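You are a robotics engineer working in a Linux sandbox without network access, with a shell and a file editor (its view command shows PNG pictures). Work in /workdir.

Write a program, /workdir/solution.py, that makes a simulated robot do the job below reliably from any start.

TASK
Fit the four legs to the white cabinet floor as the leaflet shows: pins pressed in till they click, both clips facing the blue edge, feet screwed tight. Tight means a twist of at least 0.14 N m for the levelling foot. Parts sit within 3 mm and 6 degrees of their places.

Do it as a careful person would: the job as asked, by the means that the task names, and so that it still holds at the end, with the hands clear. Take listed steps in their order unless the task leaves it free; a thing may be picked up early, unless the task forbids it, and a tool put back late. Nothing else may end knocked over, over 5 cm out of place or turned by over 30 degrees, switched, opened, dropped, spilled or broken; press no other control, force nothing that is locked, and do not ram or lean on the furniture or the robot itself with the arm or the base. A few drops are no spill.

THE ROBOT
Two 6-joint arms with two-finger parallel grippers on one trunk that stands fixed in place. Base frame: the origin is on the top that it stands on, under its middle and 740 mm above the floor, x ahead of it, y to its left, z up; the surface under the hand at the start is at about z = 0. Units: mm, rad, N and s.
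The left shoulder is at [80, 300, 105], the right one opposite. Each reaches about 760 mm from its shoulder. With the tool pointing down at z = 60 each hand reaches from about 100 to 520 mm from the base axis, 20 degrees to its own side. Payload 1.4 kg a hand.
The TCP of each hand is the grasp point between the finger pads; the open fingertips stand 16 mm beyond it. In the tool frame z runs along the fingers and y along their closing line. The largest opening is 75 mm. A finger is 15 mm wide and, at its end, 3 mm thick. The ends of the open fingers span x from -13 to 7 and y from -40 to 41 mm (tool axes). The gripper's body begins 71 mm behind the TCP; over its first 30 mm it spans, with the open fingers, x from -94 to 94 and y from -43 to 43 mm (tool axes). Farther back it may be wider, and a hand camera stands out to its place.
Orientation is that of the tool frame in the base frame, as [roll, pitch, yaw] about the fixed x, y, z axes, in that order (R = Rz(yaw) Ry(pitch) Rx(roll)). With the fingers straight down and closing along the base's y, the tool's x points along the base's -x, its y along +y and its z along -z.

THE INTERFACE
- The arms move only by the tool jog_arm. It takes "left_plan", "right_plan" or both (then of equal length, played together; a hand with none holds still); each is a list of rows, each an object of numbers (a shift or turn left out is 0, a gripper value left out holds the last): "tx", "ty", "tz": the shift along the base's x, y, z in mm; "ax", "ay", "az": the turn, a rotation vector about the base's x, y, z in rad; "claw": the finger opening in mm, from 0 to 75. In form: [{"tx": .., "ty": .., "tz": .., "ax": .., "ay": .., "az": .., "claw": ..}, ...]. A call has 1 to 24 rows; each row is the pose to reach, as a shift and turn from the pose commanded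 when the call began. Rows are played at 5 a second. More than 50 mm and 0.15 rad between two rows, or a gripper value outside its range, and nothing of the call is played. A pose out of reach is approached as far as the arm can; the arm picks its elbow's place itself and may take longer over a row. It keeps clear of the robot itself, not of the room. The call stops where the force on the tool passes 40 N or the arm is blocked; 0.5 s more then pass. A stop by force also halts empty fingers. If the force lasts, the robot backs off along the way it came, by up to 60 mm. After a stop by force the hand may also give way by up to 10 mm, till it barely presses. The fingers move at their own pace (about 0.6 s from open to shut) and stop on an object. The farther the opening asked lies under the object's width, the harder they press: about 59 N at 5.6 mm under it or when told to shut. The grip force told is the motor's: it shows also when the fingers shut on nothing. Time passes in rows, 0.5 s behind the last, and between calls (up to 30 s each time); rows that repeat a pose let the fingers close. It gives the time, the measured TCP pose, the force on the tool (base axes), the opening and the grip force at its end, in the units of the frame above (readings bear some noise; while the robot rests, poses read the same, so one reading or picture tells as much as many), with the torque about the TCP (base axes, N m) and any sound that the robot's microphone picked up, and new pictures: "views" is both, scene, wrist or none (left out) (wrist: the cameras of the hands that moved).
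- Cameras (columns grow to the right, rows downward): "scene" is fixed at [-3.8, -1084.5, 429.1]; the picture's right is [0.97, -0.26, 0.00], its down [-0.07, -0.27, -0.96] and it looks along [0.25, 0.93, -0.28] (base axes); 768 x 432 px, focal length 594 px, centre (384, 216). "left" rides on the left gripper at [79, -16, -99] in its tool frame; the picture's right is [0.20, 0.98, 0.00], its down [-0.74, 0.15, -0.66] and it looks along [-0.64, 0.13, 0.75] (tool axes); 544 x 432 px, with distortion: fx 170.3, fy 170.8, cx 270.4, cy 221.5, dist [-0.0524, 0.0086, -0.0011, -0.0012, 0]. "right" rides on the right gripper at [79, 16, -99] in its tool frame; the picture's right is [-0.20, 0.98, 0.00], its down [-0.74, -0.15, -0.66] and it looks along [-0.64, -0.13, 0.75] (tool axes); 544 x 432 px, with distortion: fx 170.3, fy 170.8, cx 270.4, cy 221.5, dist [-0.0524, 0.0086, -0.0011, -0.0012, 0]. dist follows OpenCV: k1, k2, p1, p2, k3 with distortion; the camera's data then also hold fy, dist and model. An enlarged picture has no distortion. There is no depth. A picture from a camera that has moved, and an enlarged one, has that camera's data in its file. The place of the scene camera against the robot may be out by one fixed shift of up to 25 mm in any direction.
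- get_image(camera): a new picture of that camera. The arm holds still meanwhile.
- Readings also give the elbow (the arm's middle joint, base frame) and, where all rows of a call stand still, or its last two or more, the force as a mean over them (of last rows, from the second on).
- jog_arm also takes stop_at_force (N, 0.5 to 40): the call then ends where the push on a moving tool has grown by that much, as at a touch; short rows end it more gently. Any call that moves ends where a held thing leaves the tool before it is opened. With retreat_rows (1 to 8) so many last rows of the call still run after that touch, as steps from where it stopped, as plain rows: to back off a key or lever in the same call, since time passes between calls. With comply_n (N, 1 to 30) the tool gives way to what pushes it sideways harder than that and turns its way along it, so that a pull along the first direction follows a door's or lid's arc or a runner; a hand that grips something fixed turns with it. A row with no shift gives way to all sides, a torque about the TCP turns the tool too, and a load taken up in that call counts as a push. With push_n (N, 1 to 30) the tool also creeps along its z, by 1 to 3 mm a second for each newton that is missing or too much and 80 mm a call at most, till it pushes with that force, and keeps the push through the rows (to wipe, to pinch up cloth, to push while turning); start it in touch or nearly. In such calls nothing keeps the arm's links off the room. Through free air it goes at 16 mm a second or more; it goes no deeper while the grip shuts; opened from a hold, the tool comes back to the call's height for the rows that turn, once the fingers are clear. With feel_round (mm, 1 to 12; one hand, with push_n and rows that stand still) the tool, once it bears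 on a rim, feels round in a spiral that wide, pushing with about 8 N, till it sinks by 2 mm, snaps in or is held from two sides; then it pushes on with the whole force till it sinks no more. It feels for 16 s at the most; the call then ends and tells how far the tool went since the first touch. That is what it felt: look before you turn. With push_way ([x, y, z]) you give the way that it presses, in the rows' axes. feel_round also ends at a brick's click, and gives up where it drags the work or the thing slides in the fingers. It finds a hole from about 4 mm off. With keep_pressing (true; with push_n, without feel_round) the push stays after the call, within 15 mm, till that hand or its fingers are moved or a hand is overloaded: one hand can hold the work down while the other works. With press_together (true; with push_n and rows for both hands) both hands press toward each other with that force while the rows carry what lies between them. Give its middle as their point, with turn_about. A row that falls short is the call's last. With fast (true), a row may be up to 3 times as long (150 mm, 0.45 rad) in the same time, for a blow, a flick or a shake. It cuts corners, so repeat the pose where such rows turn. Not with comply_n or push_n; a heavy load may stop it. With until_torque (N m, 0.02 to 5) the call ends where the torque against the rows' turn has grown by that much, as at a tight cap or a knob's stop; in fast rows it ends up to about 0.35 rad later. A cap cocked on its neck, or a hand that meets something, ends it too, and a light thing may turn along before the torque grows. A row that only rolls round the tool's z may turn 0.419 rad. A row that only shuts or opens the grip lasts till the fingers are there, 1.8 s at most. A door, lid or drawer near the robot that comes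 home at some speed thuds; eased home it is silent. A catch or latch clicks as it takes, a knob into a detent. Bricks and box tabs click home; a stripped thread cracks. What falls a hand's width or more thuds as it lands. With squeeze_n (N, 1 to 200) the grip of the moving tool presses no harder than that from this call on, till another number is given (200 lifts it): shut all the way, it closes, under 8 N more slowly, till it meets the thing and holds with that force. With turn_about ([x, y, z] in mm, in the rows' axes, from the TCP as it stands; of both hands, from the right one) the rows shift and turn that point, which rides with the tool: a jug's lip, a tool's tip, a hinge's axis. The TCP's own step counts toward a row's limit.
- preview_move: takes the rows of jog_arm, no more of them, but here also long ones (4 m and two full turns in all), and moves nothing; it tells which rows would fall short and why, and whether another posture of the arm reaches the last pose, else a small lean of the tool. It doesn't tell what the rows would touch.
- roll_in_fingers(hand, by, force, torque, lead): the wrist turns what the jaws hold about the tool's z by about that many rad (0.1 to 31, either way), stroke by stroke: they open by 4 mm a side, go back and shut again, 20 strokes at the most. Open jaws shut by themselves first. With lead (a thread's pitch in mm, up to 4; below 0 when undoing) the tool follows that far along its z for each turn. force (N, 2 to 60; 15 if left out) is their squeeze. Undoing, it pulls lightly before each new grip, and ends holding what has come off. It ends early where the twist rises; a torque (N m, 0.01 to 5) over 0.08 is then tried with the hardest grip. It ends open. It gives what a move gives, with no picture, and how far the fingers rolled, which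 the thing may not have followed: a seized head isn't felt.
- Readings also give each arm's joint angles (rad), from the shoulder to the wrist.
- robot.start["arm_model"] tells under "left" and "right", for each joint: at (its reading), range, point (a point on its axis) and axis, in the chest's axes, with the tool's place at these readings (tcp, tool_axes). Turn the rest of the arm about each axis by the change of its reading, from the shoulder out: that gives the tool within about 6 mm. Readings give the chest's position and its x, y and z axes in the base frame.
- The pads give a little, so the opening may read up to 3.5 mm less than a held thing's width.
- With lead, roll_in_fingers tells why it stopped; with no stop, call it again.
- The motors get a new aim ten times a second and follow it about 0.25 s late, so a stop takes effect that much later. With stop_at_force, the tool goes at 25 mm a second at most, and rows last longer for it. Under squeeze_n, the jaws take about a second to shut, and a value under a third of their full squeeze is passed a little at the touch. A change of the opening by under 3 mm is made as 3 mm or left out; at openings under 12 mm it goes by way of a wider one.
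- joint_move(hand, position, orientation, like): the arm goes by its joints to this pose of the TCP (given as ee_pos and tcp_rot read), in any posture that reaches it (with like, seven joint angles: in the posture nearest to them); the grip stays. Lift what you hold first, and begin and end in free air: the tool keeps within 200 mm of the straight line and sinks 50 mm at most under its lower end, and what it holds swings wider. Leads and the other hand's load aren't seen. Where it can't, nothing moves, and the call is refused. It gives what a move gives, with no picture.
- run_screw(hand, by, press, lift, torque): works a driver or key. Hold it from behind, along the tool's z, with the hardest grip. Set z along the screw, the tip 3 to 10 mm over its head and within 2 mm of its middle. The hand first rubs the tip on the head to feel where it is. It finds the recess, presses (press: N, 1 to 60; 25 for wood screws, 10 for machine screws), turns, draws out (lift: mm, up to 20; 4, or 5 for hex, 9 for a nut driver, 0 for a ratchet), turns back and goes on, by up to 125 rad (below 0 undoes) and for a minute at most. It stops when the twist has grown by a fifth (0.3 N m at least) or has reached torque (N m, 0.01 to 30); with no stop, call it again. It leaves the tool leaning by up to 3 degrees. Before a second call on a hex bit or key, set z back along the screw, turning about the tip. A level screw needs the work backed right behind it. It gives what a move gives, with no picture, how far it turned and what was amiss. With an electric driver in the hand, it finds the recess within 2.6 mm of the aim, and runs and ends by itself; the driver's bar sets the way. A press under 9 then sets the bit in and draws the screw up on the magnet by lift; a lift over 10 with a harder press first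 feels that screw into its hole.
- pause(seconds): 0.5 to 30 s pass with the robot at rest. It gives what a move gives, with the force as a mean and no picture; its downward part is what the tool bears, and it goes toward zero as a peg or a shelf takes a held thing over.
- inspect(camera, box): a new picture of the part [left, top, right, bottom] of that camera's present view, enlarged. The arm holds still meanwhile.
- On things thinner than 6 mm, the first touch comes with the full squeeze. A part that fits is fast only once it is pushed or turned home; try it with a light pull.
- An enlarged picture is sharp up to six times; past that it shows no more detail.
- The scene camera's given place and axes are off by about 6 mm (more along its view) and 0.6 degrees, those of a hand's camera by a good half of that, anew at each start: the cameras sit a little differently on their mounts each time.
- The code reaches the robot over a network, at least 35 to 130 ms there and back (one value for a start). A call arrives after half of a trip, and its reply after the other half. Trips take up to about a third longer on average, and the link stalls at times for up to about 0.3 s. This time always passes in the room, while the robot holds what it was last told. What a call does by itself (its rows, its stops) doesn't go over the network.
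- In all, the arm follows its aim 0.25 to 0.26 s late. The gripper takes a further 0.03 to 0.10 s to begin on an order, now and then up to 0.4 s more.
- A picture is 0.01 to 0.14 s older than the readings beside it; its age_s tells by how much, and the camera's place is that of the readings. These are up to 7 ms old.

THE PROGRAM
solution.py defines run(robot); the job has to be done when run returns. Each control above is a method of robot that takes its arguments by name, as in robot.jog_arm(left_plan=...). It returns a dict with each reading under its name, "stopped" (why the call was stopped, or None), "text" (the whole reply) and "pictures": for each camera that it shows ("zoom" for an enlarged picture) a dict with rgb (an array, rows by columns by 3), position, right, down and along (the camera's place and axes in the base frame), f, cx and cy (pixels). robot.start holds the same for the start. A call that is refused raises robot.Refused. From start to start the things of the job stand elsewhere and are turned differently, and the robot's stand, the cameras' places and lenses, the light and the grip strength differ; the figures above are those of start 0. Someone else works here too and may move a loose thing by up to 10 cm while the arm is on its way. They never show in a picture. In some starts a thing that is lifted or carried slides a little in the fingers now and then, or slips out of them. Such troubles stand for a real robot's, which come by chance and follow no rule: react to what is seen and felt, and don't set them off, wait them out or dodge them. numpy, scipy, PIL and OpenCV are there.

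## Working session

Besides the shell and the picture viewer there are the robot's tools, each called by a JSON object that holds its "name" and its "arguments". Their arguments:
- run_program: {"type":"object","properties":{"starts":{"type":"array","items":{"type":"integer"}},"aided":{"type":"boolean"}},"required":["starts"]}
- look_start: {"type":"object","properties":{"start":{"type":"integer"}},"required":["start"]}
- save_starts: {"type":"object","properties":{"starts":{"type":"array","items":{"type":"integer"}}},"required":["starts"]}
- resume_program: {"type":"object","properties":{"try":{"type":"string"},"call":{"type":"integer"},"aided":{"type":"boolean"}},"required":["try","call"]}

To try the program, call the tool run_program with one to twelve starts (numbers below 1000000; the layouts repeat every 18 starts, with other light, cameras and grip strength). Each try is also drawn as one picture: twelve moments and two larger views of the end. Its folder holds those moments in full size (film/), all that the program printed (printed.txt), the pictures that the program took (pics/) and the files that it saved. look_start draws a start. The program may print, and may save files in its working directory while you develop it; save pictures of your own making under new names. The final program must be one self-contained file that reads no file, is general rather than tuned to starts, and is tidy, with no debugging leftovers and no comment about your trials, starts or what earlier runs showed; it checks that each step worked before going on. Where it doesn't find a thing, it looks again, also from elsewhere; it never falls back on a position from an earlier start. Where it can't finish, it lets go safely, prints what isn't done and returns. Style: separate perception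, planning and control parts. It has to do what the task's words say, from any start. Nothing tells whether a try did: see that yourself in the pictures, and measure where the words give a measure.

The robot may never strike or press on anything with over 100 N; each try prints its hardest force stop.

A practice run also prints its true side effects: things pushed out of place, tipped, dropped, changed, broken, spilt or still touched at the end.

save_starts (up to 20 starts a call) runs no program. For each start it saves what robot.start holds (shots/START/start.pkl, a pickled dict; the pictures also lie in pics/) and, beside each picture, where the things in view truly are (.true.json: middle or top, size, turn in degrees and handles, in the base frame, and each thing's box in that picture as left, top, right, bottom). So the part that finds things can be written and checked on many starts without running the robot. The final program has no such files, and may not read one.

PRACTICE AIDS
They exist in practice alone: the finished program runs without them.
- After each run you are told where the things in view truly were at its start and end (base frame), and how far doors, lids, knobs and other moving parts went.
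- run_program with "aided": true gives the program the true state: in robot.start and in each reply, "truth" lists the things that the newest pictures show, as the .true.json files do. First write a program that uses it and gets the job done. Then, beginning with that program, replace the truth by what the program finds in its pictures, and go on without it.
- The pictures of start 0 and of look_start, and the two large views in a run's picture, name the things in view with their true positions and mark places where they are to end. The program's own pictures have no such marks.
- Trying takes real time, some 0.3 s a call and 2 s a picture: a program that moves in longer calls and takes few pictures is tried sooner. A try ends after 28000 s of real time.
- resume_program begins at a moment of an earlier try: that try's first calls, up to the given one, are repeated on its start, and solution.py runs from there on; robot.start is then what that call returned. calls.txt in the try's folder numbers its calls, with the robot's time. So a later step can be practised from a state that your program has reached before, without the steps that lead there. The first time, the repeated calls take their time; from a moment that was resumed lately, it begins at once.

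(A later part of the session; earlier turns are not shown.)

```bash
cd /workdir; ls; cat build.sh; wc -l src/*.py
```

```text
all.py
an1.py
an10.py
an11.py
an12.py
an13.py
an14.py
an15.py
an16.py
an17.py
an2.py
an3.py
an4.py
an5.py
an6.py
an7.py
an8.py
an9.py
build.sh
cal.pkl
cal2.pkl
ed.py
exp.py
exp_head.py
exp_leg.py
exp_old1.py
fit1.pkl
kin.py
lg.sh
lib0.py
m18.sh
mkx.sh
mock.py
mock2.py
mont.py
old
p1.py
p10.py
p11.py
p12.py
p13.py
p14.py
p2.py
p3.py
p4.py
p5.py
p6.py
p7.py
p8.py
p9.py
pics
plot.py
runs
shots
showlog.py
solution.py
src
start0
sv.py
t1.py
t10.py
t11.py
t12.py
t13.py
t14.py
t15.py
t16.py
t17.py
t18.py
t19.py
t2.py
t20.py
t21.py
t22.py
t23.py
t24.py
t25.py
t26.py
t27.py
t28.py
t28b.py
t29.py
t3.py
t30.py
t31.py
t4.py
t5.py
t6.py
t7.py
t8.py
t9.py
tmp
tools.py
vis0.py
x1.py
x2.py
x3.py
x4.py
#!/bin/bash
# build.sh final | dev [resume pickle] ; EXTRA=file appends an experiment
cd /workdir
if [ "$1" = final ]; then cat src/[1-9]*.py > solution.py
else (cat src/[1-9]*.py; echo; echo "RESUME='$2'"; echo "SNAP=${SNAP:-1}"; cat src/dev.py; [ -n "$EXTRA" ] && cat $EXTRA) > solution.py; fi
python -c "import solution" && wc -l solution.py
   240 src/10_geometry.py
   272 src/20_shapes.py
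   373 src/30_vision.py
   175 src/40_scene.py
   448 src/50_planning.py
   155 src/60_control.py
   570 src/70_job.py
   147 src/dev.py
  2380 total
```

```bash
cd /workdir; cat src/70_job.py
```

```text
class Job:
    """The steps of the leaflet, each checked before the next."""

    PATIENCE = 10  # tries at one step before giving up
    TWISTS = 0.19, 0.16, 0.145  # N m, at which a stroke on a foot ends; less is asked while the leg turns along
    PACE = 0.25, 0.4  # rad in a row, as a foot is turned and as the open hand goes back

    def __init__(self, robot):
        self.arms = Arm(robot, "left"), Arm(robot, "right")
        self.scene = Scene(np.array([arm.kinematics.base for arm in self.arms]))
        self.arm, self.ready, self.views = self.arms[0], [], []
        self.taken_from = self.search_from = None
        far_first = range(len(HOLES))[::-1]
        self.steps = [("fit", kind, hole) for kind in KINDS for hole in far_first if hole in kind.holes]
        self.steps += [("straighten", CLIP, hole) for hole in CLIP.holes]

    # ---- getting about

    def space(self, arm=None, gap=None, **what):
        arm = arm or self.arm
        other = self.arms[arm is self.arms[0]]
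        return Space(self.scene, arm.kinematics, other.kinematics, arm.gap if gap is None else gap, **what)

    def go(self, q, gap=None):
        arm = self.arm
        space = self.space(gap=gap, held=arm.held)
        way = space.low_route(arm.q, q) if arm.held else None
        if way is None:
            way = space.route(arm.q, q)
        if way is None:
            raise Setback("there is no free way")
        arm.travel(space.rows(way, 25 if arm.held else 40), gap)

    def go_to(self, hand, gap=None):
        self.go(self.arm.kinematics.solve(hand)[0], gap)

    def use(self, arm):
        """Only one arm works at a time; the other is parked."""
        if arm is not self.arm:
            self.go(parked(self.arm.kinematics))
            self.arm = arm

    def look_down_on(self, place, near=None, height=125.0):
        """Go above a place and take a wide picture."""
        arm = self.arm
        q = viewpoint(self.space(held=arm.held), place, height, arm.q if near is None else near)
        if q is None:
            raise Setback("a place can't be looked at")
        self.go(q)
        return self.look()

    def visit(self, place):
        """Look down on a place with the arm that is better placed for it."""
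        far = {arm: length(place[:2] - arm.kinematics.base) - 200 * (arm is self.arm) for arm in self.ready}
        for arm in sorted(far, key=far.get):
            if viewpoint(self.space(arm), place, 125, arm.q) is not None:
                self.use(arm)
                break
        return self.look_down_on(place)

    def look(self):
        self.views.append(self.arm.look())
        return self.views[-1]

    def handiest(self, plan, gap, hole):
        """Take up the arm whose plan for a leg costs least. Returns the rest of that plan."""
        plans = [(plan(self.space(arm, gap, but_leg=hole)), arm) for arm in self.ready]
        (cost, *rest), arm = min(plans, key=lambda each: each[0][0] + 0.5 * (each[1] is not self.arm))
        if np.isinf(cost):
            raise Setback("no hand can get at the leg")
        self.use(arm)
        return rest

    # ---- finding things

    def survey(self):
        """Find the floor, calibrate each arm that can reach it, and take stock of the parts."""
        scene, (left, right) = self.scene, self.arms
        for self.arm in right, left:
            self.go(parked(self.arm.kinematics))
        for arm, azimuths in (left, (45, 90, 0, -45)), (left, (-65, -25, 20, 65)), (right, (45, 0, -45, -90)):
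            if scene.board is None:
                self.look_around(arm, azimuths)
                scene.board = seek_board(self.views)
        if scene.board is None:
            raise Impasse("the cabinet floor was not found")
        for arm in self.arms:
            if length(scene.board[:2, 3] - arm.kinematics.base) < 570:
                self.calibrate(arm)
        if not self.ready:
            raise Impasse("the cabinet floor was not seen well")
        scene.leaflet = find_leaflet(self.views, scene.board)
        scene.map_ground(self.views)
        self.take_stock()

    def look_around(self, arm, azimuths):
        self.use(arm)
        for azimuth in np.radians(azimuths):
            self.go(lookout(arm.kinematics, azimuth))
            self.look()

    def calibrate(self, arm):
        """Learn an arm's errors from the way that it sees the floor in varied postures."""
        scene, sightings = self.scene, []

        def sight(view):
            fit = view.kinematics is arm.kinematics and find_board(view, scene.board)
            if fit:
                sightings.append(sighting(view, fit))
                scene.board = calibrate(arm.kinematics, sightings, scene.board, bool(self.ready))
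                for each in self.views:
                    each.relocate()

        if not any(view.kinematics is arm.kinematics for view in self.views):
            self.look_around(arm, arm.kinematics.sign * np.array([40, 0, -45]))
        for view in self.views:
            sight(view)
        scene.leaflet = find_leaflet(self.views, scene.board)
        self.use(arm)
        for q in calibration_poses(self.space()):
            with contextlib.suppress(Setback):
                self.go(q)
                sight(self.look())
        if len(sightings) >= 4:
            self.ready.append(arm)

    def refind_board(self):
        scene = self.scene
        view = self.look_down_on(scene.board[:3, 3] * [1, 1, 0], height=170)
        held = [(self.arm.load, self.arm.held.kind.shape.hulls)] if self.arm.held else []
        view = view.without([part.solid for part in scene.parts()] + held, 3)
        fit = find_board(view, scene.board)
        board = upright(fit.frame[:3, 3] * [1, 1, 0], yaw_of(fit.frame)) if fit else seek_board([view])
        if board is not None and length(difference(board, scene.board)) > 4:
            scene.board = board

    def measure(self, part, reach):
        """Find a loose part near where it should be, in an enlarged picture. Returns its pose as seen, or None."""
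        kind = part.kind
        view = self.arm.zoom(carry(part.frame, kind.bounds(reach + 4)))
        fit = find_resting(kind, self.scene.unhidden(view, part.frame, but=part), part.frame, reach)
        if not fit.convinces(50):
            return None
        seen = tidied(kind, fit.frame)
        part.frame = self.scene.grounded(kind, seen)
        return seen

    def examine(self, kind, place):
        """Take a closer look at a place where a part may be."""
        scene, view, part = self.scene, self.views[-1], Part(kind, kind.standing(place))
        if view.kinematics is not self.arm.kinematics or length(view.q - self.arm.q) > 0.01 \
                or not scene.in_plain_view(view, part, 270):
            self.visit(place)
        views = scene.unexplained(sorted(self.views, key=lambda view: view.distance(part.frame))[:5])
        places = scene.on_surface(place + lattice(np.arange(-18, 19, 2), np.arange(-18, 19, 2), 0))
        hints = scene.hints(views, kind, places) * scene.has_room(kind, places)
        if hints.max() < 0.4:
            return
        place = places[hints.argmax()]
        part.frame = kind.standing(place)
        if kind in scene.astray:
            view = self.arm.zoom(place + np.vstack([kind.bounds(28), ring(kind.shape.height / 2 + 22, 10)]))
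            part.frame = find_astray(kind, scene.unexplained([view])[0], place)
        if part.frame is not None and self.measure(part, 9) is not None and scene.is_new(part):
            scene.add(part)

    def take_stock(self):
        """Look for all the parts that are still to be fitted and whose places aren't known."""
        scene, examined = self.scene, {kind: [] for kind in KINDS}
        first, self.search_from = self.search_from, None
        for lookout_place in search_places(scene, first):
            if not any(scene.lacking(kind) > 0 for kind in KINDS):
                break
            with contextlib.suppress(Setback):
                self.visit(lookout_place)
            for kind in TUBE, SOCKET, FOOT, PIN, CLIP:
                if not self.views or scene.lacking(kind) <= 0:
                    continue
                centre = first if first is not None and kind in scene.astray else scene.board[:3, 3]
                for place in scene.proposals(self.views, kind, centre):
                    if scene.lacking(kind) > 0 and scene.has_room(kind, place[None])[0] \
                            and all(length(place - other) > 12 for other in examined[kind]):
                        examined[kind].append(place)
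                        with contextlib.suppress(Setback):
                            self.examine(kind, place)
            scene.map_ground(self.views)
        scene.astray = {kind for kind in scene.astray if scene.lacking(kind) > 0}

    def check_surroundings(self, view):
        """Make sure that the parts in view still stand where they stood."""
        for part in list(self.scene.loose):
            if self.scene.in_plain_view(view, part, 300) and not self.scene.looks_right(view, part) \
                    and self.measure(part, 7) is None:
                self.lose(part)

    def lose(self, part):
        self.scene.loose.remove(part)
        self.begin_search(part.kind, part.place)
        raise Setback(f"a {part.kind.name} is gone from its place")

    def begin_search(self, kind, place):
        """A part has gone astray near a place, so the pictures taken so far are out of date."""
        self.scene.astray.add(kind)
        self.search_from = place * [1, 1, 0]
        self.discard_views()

    def discard_views(self):
        self.scene.earlier, self.views = self.scene.earlier or self.scene.ground, []

    # ---- taking a part

    def fetch(self, kind, hole):
        """Take up a part for a leg, after a search if one is called for."""
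        scene = self.scene
        for searches in range(3):
            if self.search_from is not None or searches:
                self.take_stock()
            if any(part.kind is kind for part in scene.loose):
                break
            scene.shunned += [view.hand for view in self.views[-12:]]
            self.discard_views()
        else:
            raise Impasse(f"no {kind.name} is to be found")
        arms = sorted(self.ready, key=lambda arm: arm is not self.arm)
        choice = plan_fetch(scene, {arm: functools.partial(self.space, arm) for arm in arms}, kind, hole)
        if choice is None:
            self.begin_search(kind, next(part.place for part in scene.loose if part.kind is kind))
            scene.loose = [part for part in scene.loose if part.kind is not kind]
            raise Setback(f"no hand can get at a {kind.name}")
        self.pick(*choice)

    def pick(self, arm, part, grasp):
        self.use(arm)
        planned = part.frame
        hand = plan_pick(self.space(gap=grasp.gap, but=part), grasp, planned)[1]
        self.check_surroundings(self.look_down_on(part.middle * [1, 1, 0], arm.kinematics.solve(hand)[0]))
        self.go_to(backed(hand, BACK_OFF), grasp.gap)
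        seen = self.measure(part, 6)
        if seen is None:
            self.lose(part)
        if length(difference(seen, planned) * np.repeat([1, 0.25], 3)) > 12:
            raise Setback(f"a {part.kind.name} has shifted")
        hand = seen @ inverse(planned) @ hand
        arm.move(hand)
        arm.settle(hand, PAD, 1.0)
        grip = inverse(arm.hand) @ seen
        grip[1, 3] = grasp.grip[1, 3]
        arm.set_fingers(0)
        if not grasp.width - 4 < arm.gap < grasp.widest + 1.5:
            arm.set_fingers(grasp.gap)
            arm.move(backed(hand, BACK_OFF))
            raise Setback(f"the grip on a {part.kind.name} missed")
        self.scene.loose.remove(part)
        arm.held, self.taken_from = Part(part.kind, grip), seen
        arm.move(shifted(hand, LIFT * UP), step=7)

    def set_down(self):
        """Leave the held part where it can be taken anew: a pin in its rack, anything else on a free place."""
        arm, kind = self.arm, self.arm.held.kind
        if kind is PIN and not tilt_of(self.taken_from):
            hand = self.taken_from @ inverse(arm.held.frame)
        else:
            hand = plan_set_down(self.space(gap=arm.gap + OPENING), arm.held, arm.load[:3, 3])
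        if hand is None:
            raise Setback(f"there is no place for the {kind.name}")
        self.go_to(shifted(hand, LIFT * UP))
        arm.line(shifted(hand, 4 * UP), step=5)
        arm.line(hand, 3)
        self.begin_search(kind, Part(kind, arm.load).middle)
        self.let_go()

    # ---- putting a part on its leg

    def see_held(self, view):
        """Measure how the part sits in the fingers; it may have slid or swung there."""
        arm, fits = self.arm, []
        for reach, swings in (3, [0]), (9, [0]), (15, [0]), (9, range(-40, 41, 5)):
            fits.append(find_held(arm.held.kind, view, arm.held.frame, reach, swings))
            if fits[-1].support > Fit.ENOUGH + 0.1:
                break
        fit = max(fits, key=lambda fit: fit.merit)
        if not fit.convinces(25):
            raise Setback(f"the {arm.held.kind.name} was not seen in the fingers")
        arm.held.frame = inverse(view.hand) @ fit.frame

    def line_up(self, hole):
        """Measure the held part and the mouth that it goes into. Returns the leg's frame at the table's height."""
        arm, scene, kind = self.arm, self.scene, self.arm.held.kind
        shape, height = (kind.host.shape, kind.host.seat) if kind.host else (HOLE, 0.0)
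        prior, mouth = scene.on_leg(hole, height), UP * (kind.entry - height)
        around_mouth = carry(prior, ring(34 if kind.host is SOCKET else 22, mouth[2]))
        view = arm.zoom(np.vstack([carry(arm.load, kind.bounds(5)), around_mouth]))
        self.see_held(view)
        others = [part.solid for part in scene.leg(hole) if part.kind is not kind.host]
        view = scene.unhidden(view, prior, but_leg=hole).without(others + [(arm.load, kind.shape.hulls)], 1)
        host = locate(shape, view, prior, spread([4, 4, 1 if kind.host else 0.4], 0.5), np.eye(6)[:2] * 6)
        if not host.convinces(30):
            self.refind_board()
            raise Setback(f"the place for the {kind.name} was not seen")
        return upright(carry(host.frame, mouth[None])[0] - UP * kind.entry, yaw_of(scene.board))

    def over(self, leg, height):
        """The hand's pose that has the held part upright on a leg's axis."""
        held = self.arm.held
        yaw = yaw_of(leg) + CLIP_LEAD if held.kind is CLIP else yaw_of(self.arm.load)
        return upright(leg[:3, 3] + UP * height, yaw) @ inverse(held.frame)

    def height(self, leg):
        return self.arm.load[2, 3] - leg[2, 3]

    def enter(self, hole):
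        """Bring the held part into its mouth, trying a little aside where it bears on the rim."""
        arm, kind = self.arm, self.arm.held.kind
        cost, home = plan_fit(self.space(but_leg=hole), kind, arm.held.frame, hole)
        if np.isinf(cost):
            self.set_down()
            raise Setback(f"the {kind.name} can't be brought to its place as it is held")
        self.go_to(hover_pose(kind, arm.held.frame, home))
        for aside in np.vstack([np.zeros((2, 3)), ring(1.8, 0, 4)]):
            leg = shifted(self.line_up(hole), aside)
            if self.height(leg) < kind.clear + 7:
                arm.move(shifted(arm.hand, UP * (kind.clear + 10 - self.height(leg))))
            arm.move(self.over(leg, self.height(leg)))
            arm.move(self.over(leg, kind.entry + 3))
            arm.settle(self.over(leg, kind.entry + 3), arm.held.place, 0.7 if kind in (SOCKET, CLIP) else 1.2)
            arm.line(self.over(leg, kind.entry - 10), 5 if kind is PIN else 0, step=3)
            if self.height(leg) < kind.entry - 4.5:
                return leg
            hover = hover_pose(kind, arm.held.frame, self.over(leg, kind.seat))
            arm.move(self.over(leg, (hover @ arm.held.frame)[2, 3]))
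            arm.move(hover)
        raise Setback(f"the {kind.name} would not go in")

    def slide_home(self, leg, height):
        self.arm.line(self.over(leg, height), step=7)
        self.arm.line(self.over(leg, height), 8)

    def click_home(self, course, forces):
        """Push harder and harder on a pin till it clicks; course() gives the hand's next pose."""
        for force in forces:
            if "snap" in self.arm.sounds or self.arm.line(course(), force):
                break
        return "snap" in self.arm.sounds

    def let_go(self):
        """Open the fingers and draw them back; from a pin they first rise, as they may be inside a socket."""
        arm, kind = self.arm, self.arm.held.kind
        arm.held = None
        arm.relax()
        arm.set_fingers(arm.gap + (6 if kind is PIN else 15))
        if kind is PIN:
            arm.move(shifted(arm.hand, UP * 12), step=6)
        arm.move(backed(arm.hand, BACK_OFF - 12 * (kind is PIN)), step=8)

    def put_on(self, hole):
        """Put the held part on a leg. A pin that is held from the side is left to be pressed home afterward."""
        arm, kind = self.arm, self.arm.held.kind
        height, arm.sounds = THREAD_START if kind is FOOT else kind.seat, ""
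        try:
            leg = self.enter(hole)
            if kind is not PIN:
                self.slide_home(leg, height)
            elif abs(lean_of(arm.held.frame)) < 0.6:
                self.click_home(lambda: self.over(leg, self.height(leg) - 2), (15, 21, 26, 30))
        except Slip:
            if length(carry(arm.hand, PAD[None])[0, :2] - self.scene.on_leg(hole, 0)[:2, 3]) > 20:
                raise
            arm.move(backed(arm.hand, BACK_OFF))
            arm.set_fingers(kind.width + OPENING)
        self.scene.fitted[hole][kind] = height
        if arm.held:
            self.let_go()

    # ---- making sure of a leg

    def look_at_leg(self, kind, hole):
        """Fit a part of a leg to an enlarged picture."""
        scene, heights = self.scene, self.scene.fitted[hole]
        prior = scene.on_leg(hole, heights[kind])
        view = scene.unhidden(self.arm.zoom(carry(prior, kind.bounds(10))), prior, but_leg=hole)
        if kind is CLIP:
            feet = [part.solid for part in scene.leg(hole) if part.kind is FOOT]
            view = view.without([(scene.on_leg(hole, TUBE.seat), TUBE_OVER_CLIP)] + feet, 1)
        return find_on_leg(kind, view, prior)

    def see_on_leg(self, kind, hole):
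        """The pose of a part on a leg, seen from here or else from other sides; None if it isn't there."""
        for looks in range(5):
            if looks:
                self.scene.shunned.append(self.arm.hand)
                if looks == 3:
                    self.refind_board()
                top = max(part.place[2] + part.kind.shape.height for part in self.scene.leg(hole))
                self.look_down_on(self.scene.on_leg(hole, top)[:3, 3], height=top + 55)
            fit = self.look_at_leg(kind, hole)
            if fit.convinces(40):
                return fit.frame
        return None

    def confirm(self, kind, hole):
        """The pose of the part just put on a leg. If it isn't there, it has gone astray."""
        frame = self.see_on_leg(kind, hole)
        if frame is None:
            del self.scene.fitted[hole][kind]
            self.begin_search(kind, self.scene.on_leg(hole, 0)[:3, 3])
            raise Setback(f"a {kind.name} is not on its leg")
        return frame

    def press_home(self, kind, hole, frame):
        """Press on a part with the fingertips."""
        top = frame[:3, 3] + UP * kind.shape.height
        hand, = self.handiest(lambda space: plan_press(space, top), kind.top, hole)
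        arm = self.arm
        self.go_to(backed(hand, BACK_OFF), kind.top)
        arm.move(shifted(hand, 4 * UP))
        arm.settle(shifted(hand, 4 * UP), FINGERTIPS, 1.0)
        if kind is PIN:
            self.click_home(lambda: shifted(hand, UP * (arm.hand[2, 3] - hand[2, 3] - 3)), (10, 20, 28, 33, 37))
        else:
            arm.line(shifted(hand, UP * (kind.seat - frame[2, 3])), 12, step=5)
        arm.move(backed(hand, BACK_OFF))

    def screw(self, hole):
        """Turn a foot clockwise, stroke by stroke and pressing, till two strokes in a row meet the full twist."""
        gap, heights = FOOT.width + OPENING, self.scene.fitted[hole]
        grip, first, sweep = self.handiest(lambda space: plan_strokes(space, hole), gap, hole)
        arm, axis = self.arm, self.scene.on_leg(hole, 0)[:3, 3]

        def at(yaw, height):
            return upright(axis * [1, 1, 0] + UP * height, yaw) @ inverse(grip)

        def arc(begin, end, pace, height, sink=0.0):
            shares = np.linspace(0, 1, int(abs(end - begin) / pace) + 2)[1:]
            return [at(begin + (end - begin) * share, height - sink * share) for share in shares]

        self.go_to(backed(at(first, THREAD_START), 25), gap)
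        axis = carry(self.confirm(FOOT, hole), UP[None] * FOOT.hold)[0]
        self.go_to(backed(at(first, THREAD_START), 25))
        arm.move(at(first, heights[FOOT]))
        stops, overrun = 0, 0.0
        for _ in range(40):
            if stops == 2 or overrun > 1.7 * THREAD_PITCH:
                break
            arm.settle(at(first, heights[FOOT]), PAD, 2.0)
            arm.set_fingers(0)
            if abs(arm.gap - FOOT.width + 1.5) > 3:
                raise Setback("the grip on a foot missed")
            sink = THREAD_PITCH * sweep / (2 * np.pi)
            last = heights[FOOT] - sink < FOOT.seat + 1
            force = min(33 if last else 24, arm.strongest_push)
            twist = self.TWISTS[min(int(2 * overrun / THREAD_PITCH), 2)]
            arm.line(at(first, heights[FOOT]), force)
            stroke = arc(first, first - sweep, 0.12 if last else self.PACE[0], (arm.hand @ grip)[2, 3], sink)
            halted = arm.through(stroke, force, **({"until_torque": twist} if last else {"fast": True}))
            angle = (first - yaw_of(arm.hand @ grip) + 0.5) % (2 * np.pi) - 0.5
            lower = heights[FOOT] - THREAD_PITCH * angle / (2 * np.pi)
            heights[FOOT], overrun = max(lower, FOOT.seat), overrun + max(0, FOOT.seat - lower)
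            stops = stops + 1 if halted and "torque" in halted else 0
            arm.relax()
            arm.set_fingers(gap)
            if arm.stopped:
                arm.move(at(first - angle, heights[FOOT]))
            arm.through(arc(first - angle, first, self.PACE[1], heights[FOOT]), fast=True)
        arm.move(backed(at(first, THREAD_START), 25))
        return stops == 2

    def fit(self, kind, hole):
        """Fit one part to a leg, going on from where an earlier try at it ended."""
        if kind not in self.scene.fitted[hole]:
            if self.arm.held is None:
                self.fetch(kind, hole)
            self.put_on(hole)
        home = self.screw(hole) if kind is FOOT else kind is not PIN or "snap" in self.arm.sounds
        frame = self.confirm(kind, hole)
        if kind is not FOOT and (not home or frame[2, 3] > kind.seat + (6 if kind is PIN else 3)):
            self.press_home(kind, hole, frame)
            frame = self.confirm(kind, hole)
            home = kind is not PIN or "snap" in self.arm.sounds
        if not home or frame[2, 3] > kind.seat + (6 if kind is PIN else 3):
            self.scene.fitted[hole][kind] = max(frame[2, 3], kind.seat)
            raise Setback(f"a {kind.name} is not home")

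    def straighten(self, kind, hole):
        """Drag a clip round with the inner face of one finger, till its plate faces the blue edge."""
        scene, wanted = self.scene, yaw_of(self.scene.board)
        leg, yaw = scene.on_leg(hole, 0), wanted
        for _ in range(12):
            turn_by = np.clip(wrapped(wanted - yaw), -0.4, 0.4)
            hold, = self.handiest(lambda space: plan_drag(space, leg, yaw, yaw + turn_by), WIDEST, hole)
            arm = self.arm

            def at(angle, inward=-4.0, rise=0.0):
                return upright(leg[:3, 3] + UP * rise, yaw + angle) @ shifted(hold, [inward, 0, 0])

            self.go_to(at(0, -6, STRADDLE), WIDEST)
            if abs(turn_by) > 0:
                arm.move(at(0, -6, 10))
                arm.move(at(0))
                arm.settle(at(0), PAD, 1.0)
                arm.through([at(0, 0), at(0, 3.5), at(0, 3.5)]
                            + [at(angle, 3.5) for angle in np.linspace(0, turn_by, int(abs(turn_by) / 0.03) + 2)[1:]]
                            + [at(turn_by, 3.5), at(turn_by, 0), at(turn_by, -6)])
                arm.move(at(turn_by, -6, STRADDLE))
            clip = self.see_on_leg(kind, hole)
            if clip is None:
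                raise Setback("a clip was not seen")
            leg, yaw = upright(clip[:3, 3] * [1, 1, 0], wanted), yaw_of(clip)
            if abs(wrapped(wanted - yaw)) < CLIP_TOLERANCE:
                return
        raise Setback("a clip would not face the blue edge")

    # ---- the whole job

    def recover(self, setback, kind, take_anew):
        """After a setback: stop pressing, let go of what is fixed, and set a part down that is to be taken anew."""
        arm = self.arm
        self.scene.shunned.append(arm.hand)
        if isinstance(setback, Slip):
            self.begin_search(kind, arm.hand[:3, 3])
            arm.move(backed(arm.hand, BACK_OFF))
        arm.relax()
        if arm.shut and arm.held is None:
            arm.set_fingers(max(arm.gap, kind.width) + OPENING)
        if arm.held and take_anew:
            self.set_down()

    def carry_out(self, action, kind, hole):
        self.scene.shunned, setback = [], None
        for tries in range(self.PATIENCE):
            try:
                if setback:
                    self.recover(setback, kind, take_anew=tries % 3 == 0)
                return getattr(self, action)(kind, hole)
            except Setback as trouble:
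                setback = trouble
        raise Impasse(setback)

    def work(self):
        self.survey()
        while self.steps:
            self.carry_out(*self.steps[0])
            del self.steps[0]

    def withdraw(self):
        """Let go of anything that is still held, if need be where it is, and take the hand away from the work."""
        arm = self.arm
        arm.relax()
        with contextlib.suppress(Setback):
            if arm.held:
                self.set_down()
        if arm.held:
            lowest = carry(arm.load, arm.held.kind.shape.corners)[:, 2].min()
            arm.line(shifted(arm.hand, -UP * lowest), step=3, stop_at_force=8)
            self.let_go()
        elif arm.shut:
            arm.set_fingers(arm.gap + OPENING)
        self.go(parked(arm.kinematics))


def run(robot):
    job = Job(robot)
    for phase in job.work, job.withdraw:
        try:
            phase()
        except (Setback, Impasse, robot.Refused) as trouble:
            print(f"Stopped: {trouble}")
    left = [f"{action} the {kind.name} of leg {hole + 1}" for action, kind, hole in job.steps]
    print(f"Not done: {', '.join(left)}" if left else "All four legs are fitted.")
```

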